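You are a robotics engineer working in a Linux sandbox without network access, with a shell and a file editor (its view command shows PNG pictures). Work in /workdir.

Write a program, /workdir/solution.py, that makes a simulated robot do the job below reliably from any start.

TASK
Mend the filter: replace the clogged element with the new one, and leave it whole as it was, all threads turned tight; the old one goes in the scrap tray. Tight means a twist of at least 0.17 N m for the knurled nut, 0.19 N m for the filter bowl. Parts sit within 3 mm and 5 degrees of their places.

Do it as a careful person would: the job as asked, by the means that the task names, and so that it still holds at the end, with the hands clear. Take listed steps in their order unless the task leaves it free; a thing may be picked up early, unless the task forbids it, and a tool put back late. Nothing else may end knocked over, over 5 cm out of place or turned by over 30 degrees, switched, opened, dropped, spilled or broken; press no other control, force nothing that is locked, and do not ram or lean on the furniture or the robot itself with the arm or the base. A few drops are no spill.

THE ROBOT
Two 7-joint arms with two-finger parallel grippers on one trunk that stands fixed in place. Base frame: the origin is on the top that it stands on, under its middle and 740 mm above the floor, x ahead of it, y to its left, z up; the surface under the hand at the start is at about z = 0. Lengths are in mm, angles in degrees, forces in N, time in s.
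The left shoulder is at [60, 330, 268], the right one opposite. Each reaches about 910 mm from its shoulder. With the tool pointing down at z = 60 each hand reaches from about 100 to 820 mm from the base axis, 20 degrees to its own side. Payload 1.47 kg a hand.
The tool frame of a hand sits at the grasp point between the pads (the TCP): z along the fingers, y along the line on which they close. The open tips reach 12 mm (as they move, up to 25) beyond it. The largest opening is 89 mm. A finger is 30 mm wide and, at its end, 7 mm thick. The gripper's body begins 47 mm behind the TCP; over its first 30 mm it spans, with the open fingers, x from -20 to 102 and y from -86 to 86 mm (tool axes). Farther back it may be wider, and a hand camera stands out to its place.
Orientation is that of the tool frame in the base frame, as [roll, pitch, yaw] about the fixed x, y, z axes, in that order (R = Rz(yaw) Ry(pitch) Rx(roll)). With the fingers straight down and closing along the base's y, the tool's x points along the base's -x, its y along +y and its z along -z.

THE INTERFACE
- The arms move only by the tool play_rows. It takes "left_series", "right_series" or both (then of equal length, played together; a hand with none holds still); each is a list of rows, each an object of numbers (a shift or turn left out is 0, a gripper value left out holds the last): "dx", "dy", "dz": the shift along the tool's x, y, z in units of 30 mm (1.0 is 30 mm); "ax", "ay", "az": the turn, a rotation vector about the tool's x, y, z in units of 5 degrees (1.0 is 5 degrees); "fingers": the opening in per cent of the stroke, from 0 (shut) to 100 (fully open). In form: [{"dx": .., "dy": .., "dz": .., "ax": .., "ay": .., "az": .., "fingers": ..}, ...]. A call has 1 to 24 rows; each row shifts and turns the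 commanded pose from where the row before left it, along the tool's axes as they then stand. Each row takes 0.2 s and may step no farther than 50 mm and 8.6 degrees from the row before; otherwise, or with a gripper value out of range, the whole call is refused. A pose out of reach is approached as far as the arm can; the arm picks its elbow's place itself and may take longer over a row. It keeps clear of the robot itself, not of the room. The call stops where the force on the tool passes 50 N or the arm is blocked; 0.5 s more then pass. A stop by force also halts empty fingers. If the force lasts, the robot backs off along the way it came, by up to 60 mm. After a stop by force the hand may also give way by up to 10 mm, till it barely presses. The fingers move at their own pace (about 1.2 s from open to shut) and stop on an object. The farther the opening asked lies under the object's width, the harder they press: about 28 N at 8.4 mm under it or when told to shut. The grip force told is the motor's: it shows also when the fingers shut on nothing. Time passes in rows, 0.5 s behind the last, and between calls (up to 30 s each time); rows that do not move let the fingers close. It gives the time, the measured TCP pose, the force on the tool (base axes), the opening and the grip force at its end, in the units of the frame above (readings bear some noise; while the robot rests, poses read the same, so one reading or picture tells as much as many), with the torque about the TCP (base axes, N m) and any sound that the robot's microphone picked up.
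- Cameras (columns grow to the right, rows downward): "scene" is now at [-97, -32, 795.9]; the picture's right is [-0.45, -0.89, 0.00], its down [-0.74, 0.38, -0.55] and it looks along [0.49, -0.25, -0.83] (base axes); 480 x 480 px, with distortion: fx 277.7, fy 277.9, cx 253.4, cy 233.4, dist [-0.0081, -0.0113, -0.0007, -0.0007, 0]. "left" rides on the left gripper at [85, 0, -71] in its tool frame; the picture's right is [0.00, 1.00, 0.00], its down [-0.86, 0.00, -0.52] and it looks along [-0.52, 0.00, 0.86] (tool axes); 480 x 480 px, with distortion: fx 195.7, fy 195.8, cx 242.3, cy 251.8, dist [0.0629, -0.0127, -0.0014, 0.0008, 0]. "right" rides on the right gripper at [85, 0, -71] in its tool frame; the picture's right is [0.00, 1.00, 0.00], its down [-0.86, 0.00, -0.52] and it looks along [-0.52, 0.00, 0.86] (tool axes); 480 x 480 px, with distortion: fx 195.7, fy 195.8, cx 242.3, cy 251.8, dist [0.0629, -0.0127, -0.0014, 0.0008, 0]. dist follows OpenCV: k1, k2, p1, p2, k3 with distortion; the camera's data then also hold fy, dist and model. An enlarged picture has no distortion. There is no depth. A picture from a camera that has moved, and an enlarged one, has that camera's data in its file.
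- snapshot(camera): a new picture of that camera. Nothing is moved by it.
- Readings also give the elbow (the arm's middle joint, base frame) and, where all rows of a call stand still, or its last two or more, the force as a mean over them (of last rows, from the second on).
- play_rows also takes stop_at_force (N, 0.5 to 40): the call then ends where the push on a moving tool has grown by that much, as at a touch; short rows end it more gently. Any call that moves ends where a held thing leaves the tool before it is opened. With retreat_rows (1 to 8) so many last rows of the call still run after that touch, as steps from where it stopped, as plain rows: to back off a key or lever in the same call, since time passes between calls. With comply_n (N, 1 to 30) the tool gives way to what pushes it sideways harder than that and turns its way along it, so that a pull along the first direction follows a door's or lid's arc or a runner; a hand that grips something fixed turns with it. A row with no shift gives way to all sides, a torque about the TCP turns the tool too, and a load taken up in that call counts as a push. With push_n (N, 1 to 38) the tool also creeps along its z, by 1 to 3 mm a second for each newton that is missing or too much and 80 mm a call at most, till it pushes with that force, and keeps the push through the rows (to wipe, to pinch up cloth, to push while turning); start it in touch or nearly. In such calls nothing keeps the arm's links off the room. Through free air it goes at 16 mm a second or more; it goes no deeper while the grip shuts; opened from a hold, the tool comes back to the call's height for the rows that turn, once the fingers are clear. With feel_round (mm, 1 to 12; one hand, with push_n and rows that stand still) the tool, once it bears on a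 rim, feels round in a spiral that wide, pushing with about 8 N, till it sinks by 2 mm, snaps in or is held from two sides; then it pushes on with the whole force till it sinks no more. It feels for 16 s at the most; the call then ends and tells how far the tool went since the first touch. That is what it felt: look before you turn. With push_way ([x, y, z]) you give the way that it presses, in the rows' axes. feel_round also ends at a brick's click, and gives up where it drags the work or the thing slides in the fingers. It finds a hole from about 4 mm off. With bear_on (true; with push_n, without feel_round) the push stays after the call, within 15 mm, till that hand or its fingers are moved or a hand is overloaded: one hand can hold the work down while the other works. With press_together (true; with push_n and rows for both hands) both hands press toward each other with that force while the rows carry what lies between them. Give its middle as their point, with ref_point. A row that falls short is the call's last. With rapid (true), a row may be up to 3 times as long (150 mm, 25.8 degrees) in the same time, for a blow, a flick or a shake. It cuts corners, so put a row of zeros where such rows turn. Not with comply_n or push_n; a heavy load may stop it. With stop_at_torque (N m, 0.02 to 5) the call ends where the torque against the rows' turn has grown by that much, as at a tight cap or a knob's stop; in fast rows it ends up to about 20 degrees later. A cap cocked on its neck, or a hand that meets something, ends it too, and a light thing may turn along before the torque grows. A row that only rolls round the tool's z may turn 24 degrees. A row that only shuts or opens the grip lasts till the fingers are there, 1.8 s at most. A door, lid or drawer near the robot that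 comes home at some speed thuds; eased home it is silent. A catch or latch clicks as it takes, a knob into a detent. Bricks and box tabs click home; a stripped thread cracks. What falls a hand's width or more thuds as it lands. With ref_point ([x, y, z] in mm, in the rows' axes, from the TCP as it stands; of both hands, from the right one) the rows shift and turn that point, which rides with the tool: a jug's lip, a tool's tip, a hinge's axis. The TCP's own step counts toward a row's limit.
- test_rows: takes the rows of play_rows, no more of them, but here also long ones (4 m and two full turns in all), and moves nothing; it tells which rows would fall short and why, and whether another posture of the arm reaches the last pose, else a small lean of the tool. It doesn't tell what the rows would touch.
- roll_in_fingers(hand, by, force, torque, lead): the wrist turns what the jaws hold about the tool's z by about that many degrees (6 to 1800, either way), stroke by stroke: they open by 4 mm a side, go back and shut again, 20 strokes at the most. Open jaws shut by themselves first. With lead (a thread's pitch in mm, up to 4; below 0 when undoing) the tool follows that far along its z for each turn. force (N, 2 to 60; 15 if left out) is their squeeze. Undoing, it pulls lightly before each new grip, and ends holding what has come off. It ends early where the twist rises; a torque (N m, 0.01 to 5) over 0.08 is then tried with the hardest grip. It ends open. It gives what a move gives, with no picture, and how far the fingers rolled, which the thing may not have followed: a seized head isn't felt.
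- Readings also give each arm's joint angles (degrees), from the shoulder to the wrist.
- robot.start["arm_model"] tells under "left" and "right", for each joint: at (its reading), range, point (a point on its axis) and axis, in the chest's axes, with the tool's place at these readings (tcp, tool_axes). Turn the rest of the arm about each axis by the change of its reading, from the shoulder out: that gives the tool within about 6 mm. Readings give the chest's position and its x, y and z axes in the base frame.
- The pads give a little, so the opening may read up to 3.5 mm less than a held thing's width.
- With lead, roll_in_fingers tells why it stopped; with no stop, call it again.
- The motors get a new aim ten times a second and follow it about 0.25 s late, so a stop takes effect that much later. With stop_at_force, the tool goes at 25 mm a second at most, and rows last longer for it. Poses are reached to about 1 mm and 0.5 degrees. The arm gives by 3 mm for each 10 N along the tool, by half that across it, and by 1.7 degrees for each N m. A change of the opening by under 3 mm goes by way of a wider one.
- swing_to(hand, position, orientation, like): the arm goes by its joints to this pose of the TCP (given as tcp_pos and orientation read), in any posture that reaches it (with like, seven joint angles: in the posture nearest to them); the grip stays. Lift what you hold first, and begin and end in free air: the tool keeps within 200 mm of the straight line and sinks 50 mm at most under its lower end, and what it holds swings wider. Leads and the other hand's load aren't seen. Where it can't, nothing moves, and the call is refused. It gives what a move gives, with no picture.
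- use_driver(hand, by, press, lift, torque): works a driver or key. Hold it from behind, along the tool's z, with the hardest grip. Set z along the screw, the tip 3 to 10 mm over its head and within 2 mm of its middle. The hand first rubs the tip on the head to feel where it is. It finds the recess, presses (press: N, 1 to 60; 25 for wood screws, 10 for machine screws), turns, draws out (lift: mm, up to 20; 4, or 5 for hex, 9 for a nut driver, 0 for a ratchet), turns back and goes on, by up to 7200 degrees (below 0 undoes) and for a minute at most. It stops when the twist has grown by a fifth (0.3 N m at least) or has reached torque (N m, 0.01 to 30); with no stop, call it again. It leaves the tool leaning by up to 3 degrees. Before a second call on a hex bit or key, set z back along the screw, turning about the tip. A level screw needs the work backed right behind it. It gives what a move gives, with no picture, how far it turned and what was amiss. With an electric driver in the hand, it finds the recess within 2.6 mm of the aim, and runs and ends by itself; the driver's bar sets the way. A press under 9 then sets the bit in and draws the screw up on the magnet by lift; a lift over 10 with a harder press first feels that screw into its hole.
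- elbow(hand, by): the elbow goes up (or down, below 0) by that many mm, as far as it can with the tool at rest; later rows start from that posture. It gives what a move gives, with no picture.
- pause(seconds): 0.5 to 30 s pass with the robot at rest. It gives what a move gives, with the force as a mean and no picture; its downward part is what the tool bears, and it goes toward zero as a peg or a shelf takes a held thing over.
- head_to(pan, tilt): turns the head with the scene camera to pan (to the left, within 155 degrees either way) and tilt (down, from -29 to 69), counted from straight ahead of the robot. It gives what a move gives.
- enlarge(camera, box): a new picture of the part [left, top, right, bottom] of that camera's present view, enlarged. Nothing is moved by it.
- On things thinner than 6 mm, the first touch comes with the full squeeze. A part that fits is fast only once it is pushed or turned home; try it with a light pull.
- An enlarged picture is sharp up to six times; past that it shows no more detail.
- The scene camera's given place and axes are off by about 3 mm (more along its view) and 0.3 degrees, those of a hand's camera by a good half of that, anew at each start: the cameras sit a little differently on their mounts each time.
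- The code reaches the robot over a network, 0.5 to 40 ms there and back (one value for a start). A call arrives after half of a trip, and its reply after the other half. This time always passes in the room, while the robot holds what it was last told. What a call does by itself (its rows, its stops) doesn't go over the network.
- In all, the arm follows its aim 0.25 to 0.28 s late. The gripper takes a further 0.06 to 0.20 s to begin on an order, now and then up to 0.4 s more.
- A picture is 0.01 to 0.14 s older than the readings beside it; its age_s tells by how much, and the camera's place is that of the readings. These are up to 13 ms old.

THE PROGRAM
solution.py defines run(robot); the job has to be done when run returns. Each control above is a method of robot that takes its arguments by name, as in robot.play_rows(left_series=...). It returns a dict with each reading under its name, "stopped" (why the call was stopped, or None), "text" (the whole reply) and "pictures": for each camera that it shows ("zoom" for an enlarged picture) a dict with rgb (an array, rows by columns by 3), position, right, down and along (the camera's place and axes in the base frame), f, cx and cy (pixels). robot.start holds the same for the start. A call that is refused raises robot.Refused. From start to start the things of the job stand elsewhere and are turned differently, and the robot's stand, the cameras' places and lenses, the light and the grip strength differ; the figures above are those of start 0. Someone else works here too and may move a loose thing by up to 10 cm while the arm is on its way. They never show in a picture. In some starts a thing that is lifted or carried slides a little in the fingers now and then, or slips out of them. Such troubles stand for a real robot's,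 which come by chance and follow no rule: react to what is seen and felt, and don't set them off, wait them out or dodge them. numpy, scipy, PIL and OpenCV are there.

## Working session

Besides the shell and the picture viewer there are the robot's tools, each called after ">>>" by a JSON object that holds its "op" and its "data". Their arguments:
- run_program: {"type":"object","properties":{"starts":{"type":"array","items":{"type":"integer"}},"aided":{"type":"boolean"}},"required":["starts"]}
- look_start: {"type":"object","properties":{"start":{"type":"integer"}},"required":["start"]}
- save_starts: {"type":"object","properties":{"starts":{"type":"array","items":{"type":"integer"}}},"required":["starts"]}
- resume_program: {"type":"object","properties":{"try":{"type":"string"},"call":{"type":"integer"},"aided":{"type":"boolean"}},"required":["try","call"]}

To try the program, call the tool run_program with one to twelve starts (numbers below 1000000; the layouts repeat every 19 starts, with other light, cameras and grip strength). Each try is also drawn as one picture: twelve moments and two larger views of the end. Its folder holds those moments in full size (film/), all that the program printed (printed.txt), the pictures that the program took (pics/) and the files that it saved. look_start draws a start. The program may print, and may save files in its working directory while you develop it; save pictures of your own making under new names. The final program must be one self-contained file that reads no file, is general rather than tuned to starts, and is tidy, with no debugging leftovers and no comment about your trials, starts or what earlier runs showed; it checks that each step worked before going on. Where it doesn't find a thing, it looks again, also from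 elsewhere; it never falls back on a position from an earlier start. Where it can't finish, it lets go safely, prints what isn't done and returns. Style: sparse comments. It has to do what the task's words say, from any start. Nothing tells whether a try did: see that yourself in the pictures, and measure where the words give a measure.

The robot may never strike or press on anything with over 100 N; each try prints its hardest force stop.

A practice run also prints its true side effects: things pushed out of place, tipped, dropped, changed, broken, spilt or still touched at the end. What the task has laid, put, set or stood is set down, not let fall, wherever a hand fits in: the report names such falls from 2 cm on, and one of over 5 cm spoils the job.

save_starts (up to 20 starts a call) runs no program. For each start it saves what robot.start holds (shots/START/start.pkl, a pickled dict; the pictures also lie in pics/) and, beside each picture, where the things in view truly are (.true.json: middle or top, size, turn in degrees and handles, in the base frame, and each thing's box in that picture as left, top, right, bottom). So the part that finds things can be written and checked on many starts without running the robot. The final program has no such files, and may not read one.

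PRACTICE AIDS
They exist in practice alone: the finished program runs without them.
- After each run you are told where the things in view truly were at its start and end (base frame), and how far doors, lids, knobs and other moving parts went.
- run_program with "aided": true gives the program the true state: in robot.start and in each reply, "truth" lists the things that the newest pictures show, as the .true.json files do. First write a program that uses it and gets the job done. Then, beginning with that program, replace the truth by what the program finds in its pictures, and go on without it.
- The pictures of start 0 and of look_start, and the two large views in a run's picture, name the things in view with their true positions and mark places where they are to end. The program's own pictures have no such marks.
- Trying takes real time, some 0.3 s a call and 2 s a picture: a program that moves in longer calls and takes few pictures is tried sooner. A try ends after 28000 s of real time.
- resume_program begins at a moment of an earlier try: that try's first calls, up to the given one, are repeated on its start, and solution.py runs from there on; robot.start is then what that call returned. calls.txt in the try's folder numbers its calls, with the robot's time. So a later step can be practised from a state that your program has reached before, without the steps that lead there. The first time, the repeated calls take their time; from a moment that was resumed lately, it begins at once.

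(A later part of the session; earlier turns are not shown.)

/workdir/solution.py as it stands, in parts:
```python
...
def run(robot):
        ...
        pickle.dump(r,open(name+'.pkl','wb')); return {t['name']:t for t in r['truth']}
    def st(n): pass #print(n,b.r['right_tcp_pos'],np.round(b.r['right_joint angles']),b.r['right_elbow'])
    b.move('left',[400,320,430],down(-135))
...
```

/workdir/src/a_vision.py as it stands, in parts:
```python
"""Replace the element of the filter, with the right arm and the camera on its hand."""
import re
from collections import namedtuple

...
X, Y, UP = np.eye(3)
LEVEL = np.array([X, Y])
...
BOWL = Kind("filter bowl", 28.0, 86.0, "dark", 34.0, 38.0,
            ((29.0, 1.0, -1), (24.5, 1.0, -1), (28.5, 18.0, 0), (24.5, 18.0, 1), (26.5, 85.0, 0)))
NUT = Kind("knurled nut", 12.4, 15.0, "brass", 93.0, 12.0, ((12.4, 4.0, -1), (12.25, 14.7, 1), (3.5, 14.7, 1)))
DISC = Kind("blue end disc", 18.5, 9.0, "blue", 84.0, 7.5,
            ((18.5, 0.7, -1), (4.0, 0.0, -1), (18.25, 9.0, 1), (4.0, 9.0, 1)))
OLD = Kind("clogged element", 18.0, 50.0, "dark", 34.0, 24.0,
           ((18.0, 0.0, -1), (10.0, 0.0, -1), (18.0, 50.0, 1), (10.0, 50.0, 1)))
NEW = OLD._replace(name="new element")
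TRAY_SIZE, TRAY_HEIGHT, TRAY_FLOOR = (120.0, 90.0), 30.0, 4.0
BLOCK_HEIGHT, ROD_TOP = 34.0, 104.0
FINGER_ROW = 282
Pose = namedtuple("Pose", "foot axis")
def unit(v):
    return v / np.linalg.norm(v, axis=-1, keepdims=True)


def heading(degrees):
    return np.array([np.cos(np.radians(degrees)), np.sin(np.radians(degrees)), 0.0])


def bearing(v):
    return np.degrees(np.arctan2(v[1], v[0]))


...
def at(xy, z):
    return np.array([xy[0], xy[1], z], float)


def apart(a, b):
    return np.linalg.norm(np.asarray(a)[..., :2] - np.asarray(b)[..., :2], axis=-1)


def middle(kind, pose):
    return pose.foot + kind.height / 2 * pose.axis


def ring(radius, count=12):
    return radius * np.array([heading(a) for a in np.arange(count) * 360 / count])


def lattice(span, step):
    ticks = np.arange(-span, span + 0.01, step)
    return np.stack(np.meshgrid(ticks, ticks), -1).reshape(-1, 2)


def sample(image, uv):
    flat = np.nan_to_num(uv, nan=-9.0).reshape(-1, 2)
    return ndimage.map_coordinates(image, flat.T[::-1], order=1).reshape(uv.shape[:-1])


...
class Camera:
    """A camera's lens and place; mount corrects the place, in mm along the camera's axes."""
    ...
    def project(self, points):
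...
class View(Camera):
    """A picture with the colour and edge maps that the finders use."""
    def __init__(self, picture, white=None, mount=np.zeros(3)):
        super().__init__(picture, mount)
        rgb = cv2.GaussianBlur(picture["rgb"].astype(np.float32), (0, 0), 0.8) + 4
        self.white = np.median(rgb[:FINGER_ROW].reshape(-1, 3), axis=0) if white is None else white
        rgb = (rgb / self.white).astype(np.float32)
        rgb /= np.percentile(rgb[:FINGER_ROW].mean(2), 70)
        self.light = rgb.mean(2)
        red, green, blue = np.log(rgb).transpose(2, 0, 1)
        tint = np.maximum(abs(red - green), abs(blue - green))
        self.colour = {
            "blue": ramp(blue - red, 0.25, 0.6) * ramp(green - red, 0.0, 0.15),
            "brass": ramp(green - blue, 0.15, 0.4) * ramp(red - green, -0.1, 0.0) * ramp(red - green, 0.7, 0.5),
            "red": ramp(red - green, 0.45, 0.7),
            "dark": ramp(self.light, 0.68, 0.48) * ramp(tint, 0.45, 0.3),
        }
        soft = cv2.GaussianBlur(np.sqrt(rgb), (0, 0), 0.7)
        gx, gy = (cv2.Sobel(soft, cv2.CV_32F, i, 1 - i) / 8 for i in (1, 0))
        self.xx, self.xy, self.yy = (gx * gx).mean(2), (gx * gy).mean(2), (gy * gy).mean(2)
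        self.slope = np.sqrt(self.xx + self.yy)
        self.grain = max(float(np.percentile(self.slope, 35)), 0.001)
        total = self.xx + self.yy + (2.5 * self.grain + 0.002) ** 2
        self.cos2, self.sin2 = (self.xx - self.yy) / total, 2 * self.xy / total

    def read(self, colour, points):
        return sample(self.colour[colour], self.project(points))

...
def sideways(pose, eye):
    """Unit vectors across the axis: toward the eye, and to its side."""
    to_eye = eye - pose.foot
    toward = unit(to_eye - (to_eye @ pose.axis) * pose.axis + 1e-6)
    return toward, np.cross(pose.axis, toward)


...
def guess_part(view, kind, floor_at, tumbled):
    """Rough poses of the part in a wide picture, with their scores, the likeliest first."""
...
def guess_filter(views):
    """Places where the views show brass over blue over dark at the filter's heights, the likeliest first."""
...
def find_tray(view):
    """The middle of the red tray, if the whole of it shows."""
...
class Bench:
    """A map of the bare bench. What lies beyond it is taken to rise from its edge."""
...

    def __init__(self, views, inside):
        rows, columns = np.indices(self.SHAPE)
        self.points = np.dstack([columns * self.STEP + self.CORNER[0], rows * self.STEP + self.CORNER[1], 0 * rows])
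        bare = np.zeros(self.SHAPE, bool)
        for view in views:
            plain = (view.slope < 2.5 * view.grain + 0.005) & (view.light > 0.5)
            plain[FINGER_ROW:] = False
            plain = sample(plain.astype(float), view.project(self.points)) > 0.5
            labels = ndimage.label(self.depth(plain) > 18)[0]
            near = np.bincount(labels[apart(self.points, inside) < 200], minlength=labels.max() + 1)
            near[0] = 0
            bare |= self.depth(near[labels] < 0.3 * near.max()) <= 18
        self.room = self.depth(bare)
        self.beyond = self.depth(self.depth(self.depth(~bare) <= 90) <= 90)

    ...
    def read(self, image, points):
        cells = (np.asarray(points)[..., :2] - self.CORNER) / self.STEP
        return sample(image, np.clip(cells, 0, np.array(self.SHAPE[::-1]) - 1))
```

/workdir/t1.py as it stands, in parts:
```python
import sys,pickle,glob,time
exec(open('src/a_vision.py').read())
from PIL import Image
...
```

```bash
cd /workdir && python - <<'E'
s=open('src/a_vision.py').read()
s=s.replace('''    def __init__(self, views, inside):''','''    def __init__(self, views, fixtures):''')
s=s.replace('''            near = np.bincount(labels[apart(self.points, inside) < 200], minlength=labels.max() + 1)
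            near[0] = 0
            bare |= self.depth(near[labels] < 0.3 * near.max()) <= 18
        self.room = self.depth(bare)
''','''            for xy in fixtures:
                near = np.bincount(labels[apart(self.points, xy) < 160], minlength=labels.max() + 1)
                near[0] = 0
                bare |= self.depth(near[labels] <= max(0.3 * near.max(), 100)) <= 18
        self.room = self.depth(bare)
        for xy in fixtures:
            bare |= apart(self.points, xy) < 65
''')
s=s.replace('''            plain = (view.slope < 2.5 * view.grain + 0.005) & (view.light > 0.5)
            plain[FINGER_ROW:] = False
            plain = sample(plain.astype(float), view.project(self.points)) > 0.5
            labels = ndimage.label(self.depth(plain) > 18)[0]
''','''            labels = ndimage.label(self.depth(view.read("plain", self.points) > 0.5) > 18)[0]
''')
s=s.replace('''        self.slope = np.sqrt(self.xx + self.yy)
        self.grain = max(float(np.percentile(self.slope, 35)), 0.001)
        total = self.xx + self.yy + (2.5 * self.grain + 0.002) ** 2
''','''        slope = np.sqrt(self.xx + self.yy)
        grain = max(float(np.percentile(slope, 35)), 0.001)
        self.colour["plain"] = ((slope < 2.5 * grain + 0.005) & (self.light > 0.5)).astype(float)
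        self.colour["plain"][FINGER_ROW:] = 0
        total = self.xx + self.yy + (2.5 * grain + 0.002) ** 2
''')
s=s.replace("import re\n","")
open('src/a_vision.py','w').write(s)
E
cat > src/b_arm.py <<'E'


class Setback(Exception):
    """A step went wrong in a way that another try may mend."""


class Stuck(Exception):
    """The job can't go on."""


def attitude(yaw, lean=0.0):
    """Fingers down, camera toward yaw; a lean lowers the camera's side."""
    return Rotation.from_euler("xyz", [180, 0, yaw], degrees=True) * Rotation.from_euler("y", -lean, degrees=True)


def tip_reach(opening):
    """How far the finger tips stand beyond the TCP."""
    return np.sqrt(55 ** 2 - (opening / 2 - 9) ** 2) - 30


def hand_points(opening):
    """Points on the hand's hull, in the tool frame."""
    tip, half = tip_reach(opening), opening / 2
    points = [(x, side * (half + out), z) for x in (-15, 0, 15) for side in (-1, 1)
              for out, z in ((0, tip), (8, tip), (16, tip - 18), (24, tip - 35))]
    points += [(x, y, -47) for x in (-20, 10, 40, 70, 102) for y in (-86, -57, -28, 0, 28, 57, 86)]
    points += [(x, y, z) for x, z in ((-45, -95), (120, -95), (-55, -190), (55, -190)) for y in (-50, 0, 50)]
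    return np.array(points, float)


class Arm:
    """One arm. It keeps the commanded pose, from which the rows count."""
    STROKE = 89.0

    def __init__(self, robot, side):
        self.robot, self.side, self.reply = robot, side, robot.start
        self.model = robot.start["arm_model"][side]
        self.chest = np.array(robot.start["chest position"], float)
        self.shoulder = at(self.model["point"][0], 0)
        self.yaw, self.holding = 0.0, False
        self.take_measured_pose()
        picture = robot.start["pictures"][side]
        back = self.attitude.inv()
        self.lens = {**picture, **{key: back.apply(picture[key]) for key in ("right", "down", "along")},
                     "position": back.apply(picture["position"] - self.position)}

    def reading(self, name):
        return np.array(self.reply[f"{self.side}_{name}"], float)

    @property
    def position(self):
        return self.reading("tcp_pos")

    @property
    def attitude(self):
        return Rotation.from_euler("xyz", self.reading("orientation"), degrees=True)

    def to_base(self, pose):
        return Pose(self.position + self.attitude.apply(pose.foot), self.attitude.apply(pose.axis))

    def to_tool(self, pose):
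        back = self.attitude.inv()
        return Pose(back.apply(pose.foot - self.position), back.apply(pose.axis))

    def azimuth(self, point):
        return bearing(at(point, 0) - self.shoulder)

    def take_measured_pose(self):
        self.aim, self.turn = self.position, self.attitude
        self.yaw += (bearing(self.turn.apply(Y)) + 90 - self.yaw + 180) % 360 - 180
        self.lean = np.degrees(np.arctan2(-self.turn.apply(X)[2], -self.turn.apply(UP)[2]))

    def path(self, start, end, point=np.zeros(3), step=35.0):
        """Stations (TCP, yaw, lean) on which a point of the tool goes round the shoulder from start to end."""
        ends = np.array([[self.azimuth(p), apart(p, self.shoulder), p[2], yaw, lean] for p, yaw, lean in (start, end)])
        change = abs(ends[1] - ends[0])
        length = np.linalg.norm([np.radians(change[0]) * ends[:, 1].max(), change[1], change[2]])
        count = int(max(1, np.ceil(length / step), np.ceil(np.hypot(*change[3:]) / 8 - 1e-6)))
        return [(at(self.shoulder + reach * heading(azimuth), z) - attitude(yaw, lean).apply(point), yaw, lean)
                for azimuth, reach, z, yaw, lean in np.linspace(*ends, count + 1)[1:]]

    def rows(self, stations):
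        rows, place, turn = [], self.aim, self.turn
        for target, yaw, lean in stations:
            shift = turn.inv().apply(target - place) / 30
            spin = (turn.inv() * attitude(yaw, lean)).as_rotvec(degrees=True) / 5
            parts = int(np.ceil(max(np.linalg.norm(spin) / 1.7, np.linalg.norm(shift) / 1.6, 1)))
            for _ in range(parts):
                rows.append(dict(zip(("dx", "dy", "dz", "ax", "ay", "az"), (np.r_[shift, spin] / parts).tolist())))
                shift = Rotation.from_rotvec(-5 * spin / parts, degrees=True).apply(shift)
            place, turn = target, attitude(yaw, lean)
        return rows

    def play(self, rows, **options):
        """Play rows; True if they all ran."""
        for i in range(0, len(rows), 24):
            self.reply = self.robot.play_rows(**{f"{self.side}_series": rows[i:i + 24]}, **options)
            if self.reply["stopped"] or "out of reach" in self.reply["text"]:
                return False
        return True

    def move(self, target, yaw=None, lean=None, point=np.zeros(3), step=35.0, opening=None, **options):
        """Bring a point of the tool to target; True unless the move was stopped."""
        yaw, lean = self.yaw if yaw is None else yaw, self.lean if lean is None else lean
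        start = self.aim + self.turn.apply(point), self.yaw, self.lean
        stations = self.path(start, (target, yaw, lean), point, step)
        rows = self.rows(stations)
        if opening is not None:
            rows[0]["fingers"] = min(100.0, 100 * opening / self.STROKE)
        if self.play(rows, **options):
            self.aim, self.yaw, self.lean = stations[-1]
            self.turn = attitude(yaw, lean)
            return True
        if "row's line" in (self.reply["stopped"] or "") and abs(yaw - self.yaw) < 1:
            way = unit(stations[-1][0] - self.aim)
            self.aim, self.turn = self.aim + way * ((self.position - self.aim) @ way), attitude(yaw, lean)
        else:
            self.yaw = (self.yaw + yaw) / 2
            self.take_measured_pose()
        self.check_grip()
        return False

    def go(self, target, yaw=None, lean=None, **options):
        if not self.move(target, yaw, lean, **options):
            raise Setback(f"the arm was stopped on its way ({self.reply['stopped'] or 'out of reach'})")
        self.check_grip()

    def check_grip(self):
        if self.holding and self.reading("opening") < self.holding - 5:
            self.holding = False
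            raise Setback("the part slipped out of the fingers")

    def shift(self, by, **options):
        return self.move(self.aim + by, **options)

    def trim(self, target, point=np.zeros(3)):
        """Take out most of what a point of the tool lies beside its target."""
        miss = at(target, 0) - at(self.position + self.attitude.apply(point), 0)
        if np.linalg.norm(miss) > 0.5:
            before = self.aim
            self.shift(0.7 * miss)
            self.aim = before if apart(before + self.turn.apply(point), target) < 0.1 else self.aim

    def roll(self, degrees):
        """Turn about the fingers' axis, anticlockwise from above."""
        count = int(np.ceil(abs(degrees) / 23.5))
        if count and not self.play([{"az": float(-degrees / count / 5)}] * count):
            self.yaw += degrees / 2
            self.take_measured_pose()
            raise Setback("the wrist was stopped in a turn")
        self.yaw += degrees
        self.turn = self.turn * Rotation.from_euler("z", -degrees, degrees=True)

    def open(self, opening):
        self.holding = False
        self.play([{"fingers": min(100.0, 100 * opening / self.STROKE)}])

    def shut(self, width):
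        """Close the fingers; True if they stop on a thing of that width."""
        self.play([{"fingers": 0.0}])
        for _ in range(3):
            if self.reading("opening") < width + 1 and self.reading("finger_force") > 12:
                break
            self.play([{}] * 2)
        self.holding = -4 < self.reading("opening") - width < 3 and width
        return bool(self.holding)

    def twist(self, readings=4):
        """The torque with which the held part resists a clockwise turn."""
        values = [self.reading("wrist_torque")[2]]
        for _ in range(readings - 1):
            self.reply = self.robot.pause(seconds=0.5)
            values.append(self.reading("wrist_torque")[2])
        return float(np.mean(values))

    def can_reach(self, *poses):
        stations, last = [], (self.aim, self.yaw, self.lean)
        for pose in poses:
            way = self.path(last, pose)
            stations += way[::-1][::max(1, len(way) // 4)][::-1]
            last = pose
        rows, place, turn = [], self.aim, self.turn
        for target, yaw, lean in stations:
            values = np.r_[turn.inv().apply(target - place) / 30,
                           (turn.inv() * attitude(yaw, lean)).as_rotvec(degrees=True) / 5]
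            rows.append(dict(zip(("dx", "dy", "dz", "ax", "ay", "az"), values.tolist())))
            place, turn = target, attitude(yaw, lean)
        return "every row is in reach" in self.robot.test_rows(**{f"{self.side}_series": rows})["text"]

    def tool_at(self, angles):
        turn, shift = Rotation.identity(), np.zeros(3)
        for rest, point, axis, angle in zip(self.model["at"], self.model["point"], self.model["axis"], angles):
            joint = Rotation.from_rotvec(np.array(axis) * (angle - rest), degrees=True)
            shift = shift + turn.apply(point - joint.apply(point))
            turn = turn * joint
        return (self.chest + shift + turn.apply(self.model["tcp"]),
                turn * Rotation.from_matrix(np.array(self.model["tool_axes"]).T))

    def swing(self, target, yaw, swivel=25.0):
        """Go to a pose by the joints, in a posture with the elbow swivelled in from the side."""
        def joints(free):
            return np.insert(free, 2, swivel)

        def misfit(free):
            place, turn = self.tool_at(joints(free))
            return np.r_[place - target, 100 * (turn * attitude(yaw).inv()).as_rotvec()]

        azimuth = self.azimuth(target)
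        like = joints(least_squares(misfit, [azimuth - swivel, -20, 130, 0, 60, azimuth - yaw]).x)
        self.reply = self.robot.swing_to(hand=self.side, position=target.tolist(),
                                         orientation=[180.0, 0.0, float(yaw)], like=like.tolist())
        self.aim, self.turn, self.yaw, self.lean = target, attitude(yaw), yaw, 0.0
        if self.reply["stopped"]:
            self.take_measured_pose()
            raise Setback("the arm was stopped in a swing")

    def snapshot(self):
        return self.robot.snapshot(camera=self.side)["pictures"][self.side]

    def zoom(self, points):
        """An enlarged picture that takes in these points."""
        camera = Camera(self.lens)
        uv = camera.project(self.attitude.inv().apply(points - self.position))
        uv = uv[np.isfinite(uv).all(1)]
        if not len(uv):
            raise Setback("the camera doesn't see that place")
        half = np.clip(np.ptp(uv, axis=0).max() / 2 + 3, 45, camera.size / 2 - 1)
        centre = np.clip((uv.min(0) + uv.max(0)) / 2, half, camera.size - half)
        box = np.r_[centre - half, centre + half].round().astype(int).tolist()
        return self.robot.enlarge(camera=self.side, box=box)["pictures"]["zoom"]
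E
cat > src/c_job.py <<'E'


# start: height of the foot where the thread takes; tight: the twist asked for; aim: the twist that is put on.
Thread = namedtuple("Thread", "pitch start tight aim")
THREADS = {NUT: Thread(1.0, 99.3, 0.17, 0.27), BOWL: Thread(2.0, 40.3, 0.19, 0.36)}
# The wrist's angle, from the arm's direction to the camera's, at the two ends of a stroke.
WOUND, UNWOUND = 105.0, -87.0
CRUISE = 122.0
SURVEY = ((at((330, -290), 330), -10.0), (at((300, -110), 330), 20.0),
          (at((260, -430), 330), -10.0), (at((340, 20), 330), 30.0))


def hull(kind, pose, margin):
    toward, side = sideways(pose, pose.foot + [1.0, 2.0, 3.0])
    circle = ring(kind.radius + margin)[:, :2] @ np.array([toward, side])
    return np.vstack([pose.foot + circle + h * pose.axis for h in (-margin / 2, kind.height + margin / 2)])


def width_of(kind):
    return 2 * kind.radius


def grasp_point(kind, pose, yaw, lean):
    """The TCP for a grip on an upright part."""
    depth = kind.bite if kind.height > 20 else kind.bite - 15 * abs(np.sin(np.radians(lean)))
    pad = pose.foot + (kind.height - depth + 10) * pose.axis
    return pad - (tip_reach(width_of(kind)) - 10) * attitude(yaw, lean).apply(UP)


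class Job:
    def __init__(self, robot):
        self.robot = robot
        self.arm = Arm(robot, "right")
        self.white, self.mount = None, np.zeros(3)
        self.axis = self.tray = self.bench = None
        self.loose = {}
        self.fitted = {OLD, DISC, NUT, BOWL}
        self.held = self.hold = None
        self.taken = []

    # Looking

    def look(self):
        view = View(self.arm.snapshot(), self.white, self.mount)
        self.white = view.white
        return view

    def look_at(self, kind, pose, margin):
        return View(self.arm.zoom(hull(kind, pose, margin)), self.white, self.mount)

    def survey(self):
        left = Arm(self.robot, "left")
        left.yaw %= -360
        self.clear_move(left, at((400, 320), 430), -135.0)
        self.arm.yaw %= -360
        self.clear_move(self.arm, at((330, -320), 340), -160.0)
        self.arm.swing(*SURVEY[0])
        views = [self.look()]
        for target, yaw in SURVEY[1:]:
            self.arm.go(target, yaw)
            views.append(self.look())
            trays = [tray for tray in map(find_tray, views) if tray is not None]
            if not trays:
                continue
            for guess in guess_filter(views):
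                if self.measure_filter(guess):
                    self.tray = trays[0]
                    self.bench = Bench(views, [self.axis, self.tray])
                    guesses = [g for view in views for g in guess_part(view, NEW, self.floor_for(NEW), False)]
                    if guesses:
                        self.loose[NEW] = max(guesses, key=lambda guess: guess[0])[1]
                    return
            self.rise()
        raise Stuck("the filter or the scrap tray wasn't found")

    @staticmethod
    def clear_move(arm, target, yaw):
        """A straight move from the starting pose."""
        for part in np.linspace(0, 1, 3)[1:]:
            arm.go(arm.aim + part * (target - arm.aim), arm.yaw + part * (yaw - arm.yaw), 0.0, opening=arm.STROKE)

    def measure_filter(self, guess):
        """Look at the nut from four sides; that gives the filter's axis and the camera's true place."""
        arm, azimuth = self.arm, self.arm.azimuth(guess)
        self.rise(260.0)
        arm.go(at(guess, 260), azimuth)
        xy, score = fit_stack(self.look_at(DISC, Pose(at(guess, 95), UP), 25), guess, 14)
        if score < 0.25:
            return False
        equations, values, weights = [], [], []
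        for wrist, back in ((0, 60), (-85, 0), (10, 0), (110, 0)):
            arm.go(at(xy - back * heading(azimuth - wrist)[:2], 162), azimuth - wrist)
            view = View(arm.zoom(hull(DISC, Pose(at(xy, 93), UP), 12)), self.white)
            seen, score = fit_stack(view, xy, 7)
            slant = (seen - view.eye[:2]) / (view.eye[2] - 105)
            equations.append(np.c_[np.eye(2), -(view.axes[:, :2] + view.axes[:, 2:] * slant).T])
            values.append(seen)
            weights += [score / 0.25 if score > 0.3 else 0.0] * 2
        if np.count_nonzero(weights) < 6:
            return False
        weights = np.r_[weights, [0.4] * 3]
        found = np.linalg.lstsq(np.vstack(equations + [np.eye(5)[2:]]) * weights[:, None],
                                np.concatenate(values + [np.zeros(3)]) * weights, rcond=None)[0]
        self.axis, self.mount = found[:2], found[2:]
        return True

    def floor_for(self, kind):
        """A function that tells the height on which the part would rest at a place, or None where it can't be."""
        def floor_at(xy):
            in_tray = apart(xy, self.tray) < 55
            if self.bench.read(self.bench.beyond, xy) > 70 or apart(xy, self.axis) < 45:
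                return None
            if kind is NEW and in_tray and OLD not in self.fitted:
                return None
            if kind is OLD and NEW in self.loose and apart(xy, self.loose[NEW].foot) < 30:
                return None
            return TRAY_FLOOR if in_tray else 0.0
        return floor_at

    def spot_part(self, kind, view):
        """The part's pose, if this wide view and an enlargement of it show the part."""
        for tumbled in (False, True):
            for score, pose in guess_part(view, kind, self.floor_for(kind), tumbled)[:3]:
                if score > 0.2:
                    pose, score = self.fit_resting(kind, pose, 6)
                    if score > 0.5:
                        return pose
        return None

    def fit_resting(self, kind, pose, span):
        view = self.look_at(kind, pose, span + 6)
        if abs(pose.axis[2]) > 0.5:
            return fit_part(view, kind, pose, LEVEL, span)
        return fit_part(view, kind, pose, LEVEL, span, UP, range(-9, 10, 3))

    def locate(self, kind):
        """Look for a loose part, first where it was last, then from other places."""
        arm = self.arm
        last = self.loose[kind].foot if kind in self.loose else at(self.axis, 0)
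        stands = [(last, 0.0, 210.0), (last, 80.0, 250.0), (last, -70.0, 250.0)]
        stands += [(target, arm.azimuth(target) - yaw, target[2]) for target, yaw in SURVEY]
        for xy, wrist, z in stands:
            azimuth, reach = arm.azimuth(xy), apart(xy, arm.shoulder)
            self.travel(at(arm.shoulder + np.clip(reach, 240, 420) * heading(azimuth), z), azimuth - wrist,
                        opening=arm.STROKE)
            pose = self.spot_part(kind, self.look())
            if pose is not None:
                self.loose[kind] = pose
                return pose
        raise Stuck(f"the {kind.name} wasn't found")

    def measure_hold(self):
        """See how the held part now sits in the fingers."""
        arm, kind = self.arm, self.held
        pose, across = arm.to_base(self.hold), arm.attitude.apply(Y)
        ways = np.array([np.cross(across, pose.axis), pose.axis])
        view = self.look_at(kind, pose, 10)
        pose, score = fit_part(view, kind, pose, ways, 2, across)
        if score < 0.55:
            pose, score = max((pose, score), fit_part(view, kind, pose, ways, 12, across, range(-24, 25, 4)),
                              key=lambda fit: fit[1])
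        if score > 0.3:
            self.hold = arm.to_tool(pose)
        return score > 0.3

    def is_seated(self, kind):
        seat = Pose(at(self.axis, kind.seat), UP)
        for wrist in (10, 100, -70):
            self.arm.go(at(self.axis, kind.seat + kind.height + 50), self.arm.azimuth(self.axis) - wrist, 0.0,
                        opening=self.arm.STROKE)
            pose, score = fit_part(self.look_at(kind, seat, 10), kind, seat, LEVEL, 6)
            if score > 0.35:
                return apart(pose.foot, self.axis) < 2.2
        return False

    # Planning

    def obstacles(self, but=()):
        """Upright cylinders (middle, radius, height) round the things on the bench."""
        things = {kind: (middle(kind, pose), kind.radius + kind.height / 2 * np.hypot(*pose.axis[:2]),
                         hull(kind, pose, 0)[:, 2].max()) for kind, pose in self.loose.items()}
        things["block"] = (self.axis, 52.0, BLOCK_HEIGHT + 10)
        things["hoses"] = (self.axis, 85.0, 25.0)
        things["stack"] = (self.axis, 28.0, 120.0) if BOWL in self.fitted else (self.axis, 18.0, 108.0)
        things["tray"] = (self.tray, 70.0, TRAY_HEIGHT)
        return [thing for name, thing in things.items() if name not in but]

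    def crowding(self, tcp, yaw, lean, opening, but):
        """Zero where the hand has room all round; it grows as the hand comes near things."""
        points = tcp + attitude(yaw, lean).apply(hand_points(opening))
        gaps = [np.maximum(apart(points, xy) - radius, points[:, 2] - height).min()
                for xy, radius, height in self.obstacles(but)]
        beyond = self.bench.read(self.bench.beyond, points)
        gaps.append(np.where(beyond > 0, (points[:, 2] - 1.5 * beyond) / 1.8, 99).min())
        return (np.maximum(22 - np.array(gaps), 0) ** 2).sum()

    def choose_stance(self, tcp_for, leans, opening, but, wrists=range(-80, 131, 10)):
        """The yaw and lean, within reach, that leave the hand most room."""
        for lean in leans:
            azimuth = self.arm.azimuth(tcp_for(0.0, 0.0))
            costs = {azimuth - wrist: self.crowding(tcp_for(azimuth - wrist, lean), azimuth - wrist, lean, opening, but)
                     + abs(wrist - 10) * (0.2 + abs(lean) / 20) for wrist in wrists}
            yaws = sorted(costs, key=costs.get)
            for yaw in dict.fromkeys(yaws[:2] + [min(yaws, key=lambda y: abs(y - azimuth))] * bool(lean)):
                tcp = tcp_for(yaw, lean)
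                if self.arm.can_reach((at(tcp, max(tcp[2] + 50, 150)), yaw, lean), (tcp, yaw, lean)):
                    return yaw, lean
        raise Stuck("a place is out of the arm's reach")

    def choose_spot(self, kind):
        """A bare place on the bench, near the filter, with room for the hand."""
        spots = lattice(400, 10) @ LEVEL + at(self.axis, 0)
        reach = apart(spots, self.arm.shoulder)
        cost = apart(spots, self.axis) + 20 * np.maximum(kind.radius + 30 - self.bench.read(self.bench.room, spots), 0)
        cost += 5 * (np.maximum(260 - reach, 0) + np.maximum(reach - 440, 0) + np.maximum(150 - spots[:, 0], 0))
        cost += 5 * np.maximum(self.axis[1] + 60 - spots[:, 1], 0)
        cost += 0.5 * self.bench.read(self.bench.beyond, spots[:, None] + ring(110)).mean(1)
        others = [(self.axis, 230 if kind is BOWL else 140), (self.tray, 130)] + [(xy, 70) for xy in self.taken]
        others += [(pose.foot, 125 if BOWL in (kind, other) else 80) for other, pose in self.loose.items()
                   if other is not kind]
        for xy, distance in others:
            cost += 6 * np.maximum(distance - apart(spots, xy), 0)
        return spots[np.argmin(cost)]

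    # Moving

    def lowest(self, yaw, lean):
        """How far the hand and its load hang under the TCP."""
        points = hand_points(0.0)
        if self.arm.holding:
            points = np.vstack([points, hull(self.held, self.hold, 0)])
        return -attitude(yaw, lean).apply(points)[:, 2].min()

    def cruise(self, yaw, lean):
        return CRUISE + 12 * (BOWL in self.fitted) + self.lowest(yaw, lean)

    def rise(self, z=None):
        z = self.cruise(self.arm.yaw, self.arm.lean) if z is None else z
        if self.arm.aim[2] < z - 1:
            self.arm.go(at(self.arm.aim, z), step=20.0)

    def travel(self, tcp, yaw, lean=0.0, opening=None):
        """Go over all things to a place above tcp; an empty hand puts its elbow right on the way."""
        arm = self.arm
        z = max(self.cruise(arm.yaw, arm.lean), self.cruise(yaw, lean))
        self.rise(z)
        if not arm.holding and not 5 < arm.reading("joint angles")[2] - 0.4 * arm.azimuth(arm.aim) < 45:
            arm.go(at(self.axis, 240), arm.azimuth(self.axis), 0.0)
            arm.swing(arm.aim, arm.yaw, 25 + 0.4 * arm.yaw)
        arm.go(at(tcp, max(z, tcp[2])), yaw, lean, opening=opening)

    def grip(self, kind, pose, yaw, lean=0.0):
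        """From above the part, go down round it and shut the fingers."""
        arm, tcp = self.arm, grasp_point(kind, pose, yaw, lean)
        over = tcp + (kind.bite + 3) * UP
        arm.go(over, yaw, lean, step=15.0, opening=width_of(kind) + 22)
        arm.trim(over)
        if not arm.move(tcp, step=5.0, stop_at_force=8.0):
            arm.shift(30 * UP)
            raise Setback(f"the fingers met something at the {kind.name}")
        if not arm.shut(width_of(kind)):
            arm.open(width_of(kind) + 22)
            raise Setback(f"the fingers missed the {kind.name}")
        self.note_hold(kind, pose)

    def note_hold(self, kind, pose):
        foot, axis = self.arm.to_tool(pose)
        self.held, self.hold = kind, Pose(foot * [1, 0, 1], unit(axis * [1, 0, 1]))

    def upright_lean(self):
        return np.degrees(np.arctan2(-self.hold.axis[0], -self.hold.axis[2]))

    def pick_up(self, kind):
        arm = self.arm
        pose = self.locate(kind)
        if pose.axis[2] < 0.9:
            raise Stuck(f"the {kind.name} has fallen over")
        opening = width_of(kind) + 22
        yaw, lean = self.choose_stance(lambda yaw, lean: grasp_point(kind, pose, yaw, lean), (0, 10, 20, 30),
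                                       opening, [kind])
        tcp = grasp_point(kind, pose, yaw, lean)
        self.travel(tcp, yaw, lean, opening)
        arm.go(tcp + (kind.bite + 22) * UP, step=20.0)
        pose, score = self.fit_resting(kind, pose, 7)
        if score < 0.45:
            raise Setback(f"the {kind.name} isn't where it was")
        self.loose[kind] = pose
        self.grip(kind, pose, yaw, lean)
        self.rise()

    def release(self):
        arm = self.arm
        arm.open(width_of(self.held) + 18)
        arm.go(arm.aim + (self.held.bite + 12) * UP, step=12.0)

    def foot_height(self):
        return self.arm.to_base(self.hold).foot[2]

    def carry_over(self, foot, but, wrists=range(-80, 131, 10)):
        """Bring the held part upright over the place for its foot."""
        lean = self.upright_lean()
        yaw, lean = self.choose_stance(lambda yaw, _: foot - attitude(yaw, lean).apply(self.hold.foot), [lean],
                                       width_of(self.held) + 18, but, wrists)
        self.travel(foot - attitude(yaw, lean).apply(self.hold.foot), yaw, lean)

    def set_down(self, spot, floor):
        arm, kind = self.arm, self.held
        self.measure_hold()
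        self.loose[kind] = Pose(at(spot, floor), UP)
        arm.go(at(spot, floor + 55), lean=self.upright_lean(), point=self.hold.foot, step=20.0)
        clear = arm.move(at(spot, floor + 12), point=self.hold.foot, step=5.0, stop_at_force=4.0)
        if clear and arm.move(at(spot, floor - 12), point=self.hold.foot, step=1.5, stop_at_force=4.0):
            raise Setback(f"the {kind.name} didn't touch down")
        if self.foot_height() > floor + 15:
            self.taken.append(spot)
            raise Setback(f"something is in the way of the {kind.name}")
        self.release()

    def park(self):
        arm, kind = self.arm, self.held
        for _ in range(4):
            spot = self.choose_spot(kind)
            self.carry_over(spot, [kind])
            back = 50 * heading(arm.yaw)
            arm.go(arm.aim - back)
            patch = np.vstack([ring(r, 16) for r in np.linspace(4, kind.radius + 12, 5)])
            if self.look().read("plain", spot + patch).mean() > 0.85:
                arm.go(arm.aim + back)
                return self.set_down(spot, 0.0)
            self.taken.append(spot)
        raise Stuck(f"there is no free place for the {kind.name}")

    def scrap(self):
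        arm = self.arm
        for back, wrist in ((70, 0), (110, 0), (70, 70), (110, -60), (0, 0)):
            yaw = arm.azimuth(self.tray) - wrist
            stand = at(self.tray, 250) - back * heading(yaw)
            azimuth, reach = arm.azimuth(stand), np.clip(apart(stand, arm.shoulder), 230, 500)
            self.travel(at(arm.shoulder + reach * heading(azimuth), 250), yaw, self.upright_lean())
            tray = find_tray(self.look())
            if tray is not None:
                self.tray = tray
                self.carry_over(at(tray, TRAY_FLOOR), [OLD, "tray"])
                return self.set_down(tray, TRAY_FLOOR)
        raise Stuck("the scrap tray wasn't found")

    # Working on the filter

    def grip_on_filter(self, kind, wrist):
        arm = self.arm
        pose, yaw = Pose(at(self.axis, kind.seat), UP), arm.azimuth(self.axis) - wrist
        self.travel(grasp_point(kind, pose, yaw, 0.0), yaw, opening=width_of(kind) + 22)
        self.grip(kind, pose, yaw)

    def regrip(self, kind, level, wrist):
        """Let go, turn the wrist back and grip the part again, with its foot at that level."""
        arm, pose = self.arm, Pose(at(self.axis, level), UP)
        arm.open(width_of(kind) + 12)
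        arm.go(grasp_point(kind, pose, arm.yaw, 0.0), lean=0.0)
        arm.roll(arm.azimuth(self.axis) - wrist - arm.yaw)
        arm.trim(self.axis)
        if not arm.shut(width_of(kind)):
            raise Setback(f"the fingers missed the {kind.name}")
        self.note_hold(kind, pose)

    def comes_off(self):
        """A light pull; a part that holds is left as it was."""
        start = self.arm.aim
        if self.arm.shift(6 * UP, step=2.0, stop_at_force=6.0):
            return True
        self.arm.move(start)
        return False

    def unscrew(self, kind):
        arm, thread = self.arm, THREADS[kind]
        self.grip_on_filter(kind, WOUND)
        level = kind.seat
        for _ in range(30):
            arm.roll(WOUND - UNWOUND)
            level = min(level + thread.pitch * (WOUND - UNWOUND) / 360, thread.start)
            if level > kind.seat + 3 and self.comes_off():
                return
            self.regrip(kind, level, WOUND)
        raise Stuck(f"the {kind.name} doesn't come off")

    def take_off(self, kind):
        if kind in THREADS:
            self.unscrew(kind)
        else:
            self.grip_on_filter(kind, 10.0)
        self.fitted.discard(kind)
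        self.loose[kind] = Pose(at(self.axis, 0), UP)
        self.arm.go(at(self.axis, 112), point=self.hold.foot, step=10.0)

    def lower_on(self, kind):
        """Lower the held part over the rod till it rests on its seat or thread."""
        arm = self.arm
        rest = THREADS[kind].start if kind in THREADS else kind.seat
        entry = ROD_TOP if kind in (NUT, DISC) else 47.0
        if not self.measure_hold():
            raise Setback(f"the {kind.name} doesn't show in the fingers")
        point = self.hold.foot
        arm.go(at(self.axis, CRUISE - 6), lean=self.upright_lean(), point=point)
        if entry < ROD_TOP:
            arm.trim(self.axis, point)
            arm.move(at(self.axis, entry + 5), point=point, step=5.0, stop_at_force=5.0)
        for offset in np.vstack([np.zeros(3), ring(1.8, 6), ring(3.4, 8)]):
            xy = at(self.axis, 0) + offset
            arm.go(at(xy, max(entry + 4, self.foot_height() + 2) if offset.any() else
                      min(entry + 4, self.foot_height())), point=point)
            arm.trim(xy, point)
            for force in (5.0, 7.0):
                arm.move(at(xy, rest - 6), point=point, step=1.2, stop_at_force=force)
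                if self.foot_height() < rest + 2.2:
                    return
        raise Setback(f"the {kind.name} doesn't go on")

    def screw_on(self, kind):
        arm, thread = self.arm, THREADS[kind]
        level = min(self.foot_height(), thread.start + 1)
        self.hold = arm.to_tool(Pose(at(self.axis, self.foot_height()), UP))
        for _ in range(30):
            yaw = arm.azimuth(self.axis) - WOUND
            sink = thread.pitch * (arm.yaw - yaw) / 360
            level = max(level - sink, kind.seat)
            free = arm.move(at(self.axis, max(level - 0.5, kind.seat)), yaw, point=self.hold.foot, stop_at_torque=0.12)
            if not free and self.tighten(kind):
                return
            self.regrip(kind, level, UNWOUND)
        raise Setback(f"the {kind.name} doesn't get tight")

    def tighten(self, kind):
        """Turn on in small steps till the twist is there; False if the part still runs free."""
        arm, thread = self.arm, THREADS[kind]
        twists = [arm.twist()]
        while twists[-1] < thread.aim and len(twists) < 9:
            arm.move(at(self.axis, self.foot_height()), arm.yaw - (5 if twists[-1] < thread.aim - 0.07 else 3),
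                     point=self.hold.foot)
            twists.append(arm.twist())
        print(f"{kind.name}: twist {twists[-1]:.2f} N m")
        return twists[-1] >= thread.aim or np.mean(twists[-3:]) > thread.tight + 0.04

    def put_on(self, kind):
        self.carry_over(at(self.axis, kind.seat), [kind, "block", "hoses", "stack"],
                        [UNWOUND] if kind in THREADS else range(-80, 131, 10))
        self.lower_on(kind)
        self.fitted.add(kind)
        del self.loose[kind]
        if kind in THREADS:
            self.screw_on(kind)
        self.release()
        if not self.is_seated(kind):
            raise Stuck(f"the {kind.name} doesn't sit right")

    # The steps

    def take(self, kind):
        if self.arm.holding:
            return
        if kind in self.fitted:
            self.take_off(kind)
        else:
            self.pick_up(kind)

    def lay_aside(self, kind):
        self.take(kind)
        self.park()

    def discard_old(self):
        self.take(OLD)
        self.scrap()

    def fit(self, kind):
        self.take(kind)
        self.put_on(kind)

    def withdraw(self):
        self.rise(260.0)


def run(robot):
    job = Job(robot)
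    steps = [("find the filter and the tray", job.survey)]
    steps += [(f"take off the {kind.name}", lambda kind=kind: job.lay_aside(kind)) for kind in (BOWL, NUT, DISC)]
    steps += [("put the clogged element in the scrap tray", job.discard_old)]
    steps += [(f"fit the {kind.name}", lambda kind=kind: job.fit(kind)) for kind in (NEW, DISC, NUT, BOWL)]
    try:
        while steps:
            for _ in range(6):
                try:
                    steps[0][1]()
                    break
                except Setback as setback:
                    print(f"{steps[0][0]}: {setback}; trying again")
            else:
                raise Stuck("too many tries")
            steps.pop(0)
        print("The filter is mended.")
    except (Stuck, robot.Refused) as trouble:
        print(f"Stopped: {trouble}. Not done: {'; '.join(name for name, _ in steps)}.")
    job.withdraw()
E
cat > src/z_debug.py <<'E'


import pickle, traceback, time
_run = run
np.set_printoptions(precision=1, suppress=True, linewidth=200)
LOG = open("log.txt", "w", buffering=1)
def log(*a): print(*a, file=LOG)
class Spy:
    def __init__(s, robot):
        s.robot, s.start, s.Refused, s.n, s.truth, s.t = robot, robot.start, robot.Refused, 0, {}, 0
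        s.minelbow = 0; s.maxf = 0
    def __getattr__(s, name):
        f = getattr(s.robot, name)
        def call(**kw):
            s.n += 1
            r = f(**kw)
            if isinstance(r.get("truth"), list):
                s.truth.update({t["name"]: t for t in r["truth"] if "centre" in t})
            if name in ("snapshot", "enlarge"):
                pickle.dump({"pictures": r["pictures"], "truth": r.get("truth", [])}, open(f"p{s.n:04d}.pkl", "wb"))
                log(s.n, name, [(t["name"][:5], t["centre"], t["tilt"]) for t in r.get("truth", []) if "centre" in t and t["name"][:3] in ("new", "clo", "blu", "knu", "fil", "scr") and "plug" not in t["name"]])
            elif "right_tcp_pos" in r:
                s.t = r["time_s"]
                extra = [l for l in r["text"].split("\n") if not l.startswith(("time_s", "left_", "right_", "chest", "head pan", "stopped")) and "allow a turn" not in l]
                log(s.n, name[:5], s.t, len(kw.get("right_series", [])), *r["right_tcp_pos"], "/", *r["right_orientation"], "F", *r["right_contact_force"], "Tz", r["right_wrist_torque"][2], "o", r["right_opening"], r["right_finger_force"], "J3", r["right_joint angles"][2], "el", r["right_elbow"][1], "|", (r["stopped"] or "")[:160], *[e[:200] for e in extra])
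                s.minelbow = min(s.minelbow, r["right_elbow"][1]); s.maxf = max(s.maxf, np.linalg.norm(r["right_contact_force"]))
            else:
                log(s.n, name, r["text"][:200].replace("\n", " "))
            return r
        return call
def traced(cls, name):
    f = getattr(cls, name)
    def g(self, *a, **k):
        log(">>", name, *[x.name for x in a if isinstance(x, Kind)])
        r = f(self, *a, **k)
        if name == "measure_filter": log("   axis", self.axis, "mount", self.mount)
        elif name == "measure_hold": log("   hold", self.hold.foot, round(self.upright_lean(), 1), "mid", middle(self.held, self.arm.to_base(self.hold)), r)
        elif name in ("grip",): log("   hold", self.hold.foot, round(self.upright_lean(), 1))
        elif r is not None: log("  ", name, "->", r)
        return r
    setattr(cls, name, g)
for n in "measure_filter locate measure_hold is_seated choose_stance choose_spot grip pick_up set_down park scrap unscrew take_off lower_on screw_on tighten put_on".split():
    traced(Job, n)
_fit_part, _fit_stack = fit_part, fit_stack
def fit_part(view, kind, *a, **k):
    r = _fit_part(view, kind, *a, **k); log("   fit", kind.name, middle(kind, r[0]), np.round(100 * r[0].axis), round(r[1], 2)); return r
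def fit_stack(*a):
    r = _fit_stack(*a); log("   stack", r[0], round(r[1], 2)); return r
_print = print
def print(*a, **k):
    _print(*a, **k)
    if "file" not in k: _print("PRINT", *a, file=LOG)
def run(robot):
    spy = Spy(robot)
    try:
        _run(spy)
    except Exception:
        print(traceback.format_exc()[-900:])
    print("t", spy.t, "calls", spy.n, "elbow", spy.minelbow, "maxF", round(spy.maxf), "cpu", round(time.process_time()))
E
cat > mk.sh <<'E'
#!/bin/bash
cd /workdir
if [ "$1" = final ]; then cat src/a_vision.py src/b_arm.py src/c_job.py > solution.py; else cat src/a_vision.py src/b_arm.py src/c_job.py src/z_debug.py > solution.py; fi
python -m py_compile solution.py && wc -l solution.py
E
chmod +x mk.sh; ./mk.sh; python -c "import pyflakes" 2>&1
```

```text
1142 solution.py
Traceback (most recent call last):
  File "<string>", line 1, in <module>
    import pyflakes
ModuleNotFoundError: No module named 'pyflakes'
```

```bash
cd /workdir && python - <<'E'
s=open('src/b_arm.py').read()
a=s.index('    def trim('); b=s.index('    def roll(')
s=s[:a]+'''    def trim(self, point=np.zeros(3)):
        """Take out most of what a point of the tool lies beside its aim."""
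        miss = at(self.aim + self.turn.apply(point) - self.position - self.attitude.apply(point), 0)
        if np.linalg.norm(miss) > 0.5:
            self.play(self.rows([(self.aim + 0.7 * miss, self.yaw, self.lean)]))

'''+s[b:]
open('src/b_arm.py','w').write(s)
s=open('src/c_job.py').read()
s=s.replace('arm.trim(over)','arm.trim()').replace('arm.trim(self.axis, point)','arm.trim(point)').replace('arm.trim(self.axis)','arm.trim()').replace('arm.trim(xy, point)','arm.trim(point)')
a=s.index('    @staticmethod\n    def clear_move'); b=s.index('    def measure_filter')
s=s[:a]+s[b:]
s=s.replace('''        left = Arm(self.robot, "left")
        left.yaw %= -360
        self.clear_move(left, at((400, 320), 430), -135.0)
        self.arm.yaw %= -360
        self.clear_move(self.arm, at((330, -320), 340), -160.0)
''','''        Arm(self.robot, "left").go(at((400, 320), 430), -135.0, 0.0)
        self.arm.go(at((330, -320), 340), -160.0, 0.0)
''')
open('src/c_job.py','w').write(s)
s=open('src/b_arm.py').read()
s=s.replace("self.yaw, self.holding = 0.0, False","self.yaw, self.holding = -150.0, False")
open('src/b_arm.py','w').write(s)
E
./mk.sh
```

```text
1131 solution.py
```

>>> {"op": "run_program", "data": {"starts": [0,1,3], "aided": true}}

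```text
start 0: the program ran to its end; ended at 778 s after 572 calls; force stops 0; side effects: none; picture: runs/014_start0/film.png
truly, at the start (base frame, mm): new element middle [438.0, -54.0, 25.0], turned 176.0 degrees; blue end disc middle [335.0, -205.0, 89.0], turned -90.0 degrees; knurled nut middle [335.0, -205.0, 101.0], turned -90.0 degrees; filter bowl middle [335.0, -205.0, 77.0], turned -90.0 degrees; clogged element middle [335.0, -205.0, 59.0], turned -90.0 degrees; scrap tray top [325.0, -395.0, 4.0], turned -90.0 degrees; scrap tray middle [325.0, -395.0, 15.0], turned -90.0 degrees; leaflet middle [596.0, -171.0, 133.0], turned -88.0 degrees; yellow plug middle [367.0, 199.0, 6.0], turned -180.0 degrees
truly, at the end (base frame, mm): new element middle [335.0, -204.0, 59.0], turned 95.0 degrees; blue end disc middle [335.0, -205.0, 88.0], turned -100.0 degrees; knurled nut middle [335.0, -205.0, 100.0], turned 131.0 degrees; filter bowl middle [335.0, -205.0, 77.0], turned -19.0 degrees; clogged element middle [326.0, -395.0, 29.0], turned -129.0 degrees; scrap tray top [325.0, -395.0, 4.0], turned -90.0 degrees; leaflet middle [596.0, -171.0, 133.0], turned -88.0 degrees; scrap tray middle [325.0, -395.0, 15.0], turned -90.0 degrees; blue plug middle [331.0, 299.0, 7.0], turned -180.0 degrees; wiring chart middle [624.0, 465.0, 133.0], turned -90.0 degrees; yellow plug middle [367.0, 199.0, 6.0], turned -180.0 degrees; purple plug middle [296.0, 251.0, 7.0], turned -180.0 degrees; red plug middle [262.0, 281.0, 6.0], turned 180.0 degrees
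knurled nut: twist 0.11 N m
knurled nut: twist 0.11 N m
knurled nut: twist 0.14 N m
knurled nut: twist 0.28 N m
filter bowl: twist 0.98 N m
The filter is mended.
t 777.6 calls 572 elbow -367.6 maxF 10 cpu 11

start 1: the program ran to its end; ended at 318 s after 265 calls; force stops 0; side effects: pressed on wally- with the arm or base; picture: runs/014_start1/film.png
truly, at the start (base frame, mm): new element middle [114.0, -228.0, 25.0], turned 170.0 degrees; blue end disc middle [285.0, -155.0, 89.0], turned -90.0 degrees; knurled nut middle [285.0, -155.0, 101.0], turned -90.0 degrees; filter bowl middle [285.0, -155.0, 77.0], turned -90.0 degrees; clogged element middle [285.0, -155.0, 59.0], turned -90.0 degrees; scrap tray top [275.0, -345.0, 4.0], turned -90.0 degrees; leaflet middle [469.0, -246.0, 133.0], turned -98.0 degrees; scrap tray middle [275.0, -345.0, 15.0], turned -90.0 degrees
truly, at the end (base frame, mm): new element middle [114.0, -228.0, 25.0], turned 170.0 degrees; blue end disc middle [164.0, -85.0, 5.0], turned -151.0 degrees; knurled nut middle [285.0, -17.0, 8.0], turned -8.0 degrees; filter bowl middle [155.0, 34.0, 43.0], turned -75.0 degrees; clogged element middle [276.0, -346.0, 29.0], turned 159.0 degrees; scrap tray top [275.0, -345.0, 4.0], turned -90.0 degrees; scrap tray middle [275.0, -345.0, 15.0], turned -90.0 degrees; leaflet middle [469.0, -246.0, 133.0], turned -98.0 degrees; wiring chart middle [574.0, 515.0, 133.0], turned -90.0 degrees; yellow plug middle [317.0, 249.0, 6.0], turned -180.0 degrees; blue plug middle [281.0, 349.0, 7.0], turned -180.0 degrees
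fit the new element: the arm was stopped on its way (stopped in row 7 (right hand): the arm was blocked (forearm on something outside); the commanded pose is now the measured one); trying again
fit the new element: the arm was stopped on its way (stopped in row 4 (right hand): the arm was blocked (forearm on something outside); the commanded pose is now the measured one); trying again
fit the new element: the arm was stopped on its way (stopped in row 4 (right hand): the arm was blocked (forearm on something outside); the commanded pose is now the measured one); trying again
fit the new element: the arm was stopped on its way (stopped in row 4 (right hand): the arm was blocked (forearm on something outside); the commanded pose is now the measured one); trying again
fit the new element: the arm was stopped on its way (stopped in row 4 (right hand): the arm was blocked (forearm on something outside); the commanded pose is now the measured one); trying again
fit the new element: the arm was stopped on its way (stopped in row 4 (right hand): the arm was blocked (forearm on something outside); the commanded pose is now the measured one); trying again
Stopped: too many tries. Not done: fit the new element; fit the blue end disc; fit the knurled nut; fit the filter bowl.
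t 318.2 calls 265 elbow -446.4 maxF 12 cpu 9

start 3: the program ran to its end; ended at 1080 s after 896 calls; force stops 0; side effects: none; picture: runs/014_start3/film.png
truly, at the start (base frame, mm): new element middle [192.0, -163.0, 25.0], turned 160.0 degrees; blue end disc middle [335.0, -205.0, 89.0], turned -90.0 degrees; knurled nut middle [335.0, -205.0, 101.0], turned -90.0 degrees; filter bowl middle [335.0, -205.0, 77.0], turned -90.0 degrees; clogged element middle [335.0, -205.0, 59.0], turned -90.0 degrees; scrap tray top [325.0, -395.0, 4.0], turned -90.0 degrees; leaflet middle [571.0, -177.0, 133.0], turned -82.0 degrees; scrap tray middle [325.0, -395.0, 15.0], turned -90.0 degrees; yellow plug middle [367.0, 199.0, 6.0], turned -180.0 degrees
truly, at the end (base frame, mm): new element middle [336.0, -205.0, 59.0], turned 178.0 degrees; blue end disc middle [335.0, -205.0, 88.0], turned -101.0 degrees; knurled nut middle [335.0, -205.0, 100.0], turned -23.0 degrees; filter bowl middle [335.0, -205.0, 77.0], turned -16.0 degrees; clogged element middle [327.0, -396.0, 29.0], turned -129.0 degrees; scrap tray top [325.0, -395.0, 4.0], turned -90.0 degrees; leaflet middle [571.0, -177.0, 133.0], turned -82.0 degrees; scrap tray middle [325.0, -395.0, 15.0], turned -90.0 degrees; blue plug middle [331.0, 299.0, 7.0], turned -180.0 degrees; wiring chart middle [624.0, 465.0, 133.0], turned -90.0 degrees; yellow plug middle [367.0, 199.0, 6.0], turned -180.0 degrees; purple plug middle [296.0, 251.0, 7.0], turned -180.0 degrees; red plug middle [262.0, 281.0, 6.0], turned 180.0 degrees
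take off the blue end disc: the part slipped out of the fingers; trying again
take off the blue end disc: the part slipped out of the fingers; trying again
take off the blue end disc: the arm was stopped on its way (stopped in row 2 (right hand): the held thing left the tool; the commanded pose is now the measured one); trying again
take off the blue end disc: the part slipped out of the fingers; trying again
knurled nut: twist 0.22 N m
knurled nut: twist 0.09 N m
knurled nut: twist 0.07 N m
knurled nut: twist 0.08 N m
knurled nut: twist 0.15 N m
knurled nut: twist 0.16 N m
knurled nut: twist 0.17 N m
knurled nut: twist 0.18 N m
knurled nut: twist 0.15 N m
knurled nut: twist 0.24 N m
knurled nut: twist 0.30 N m
filter bowl: twist 0.72 N m
The filter is mended.
t 1080.2 calls 896 elbow -422.3 maxF 17 cpu 16
```

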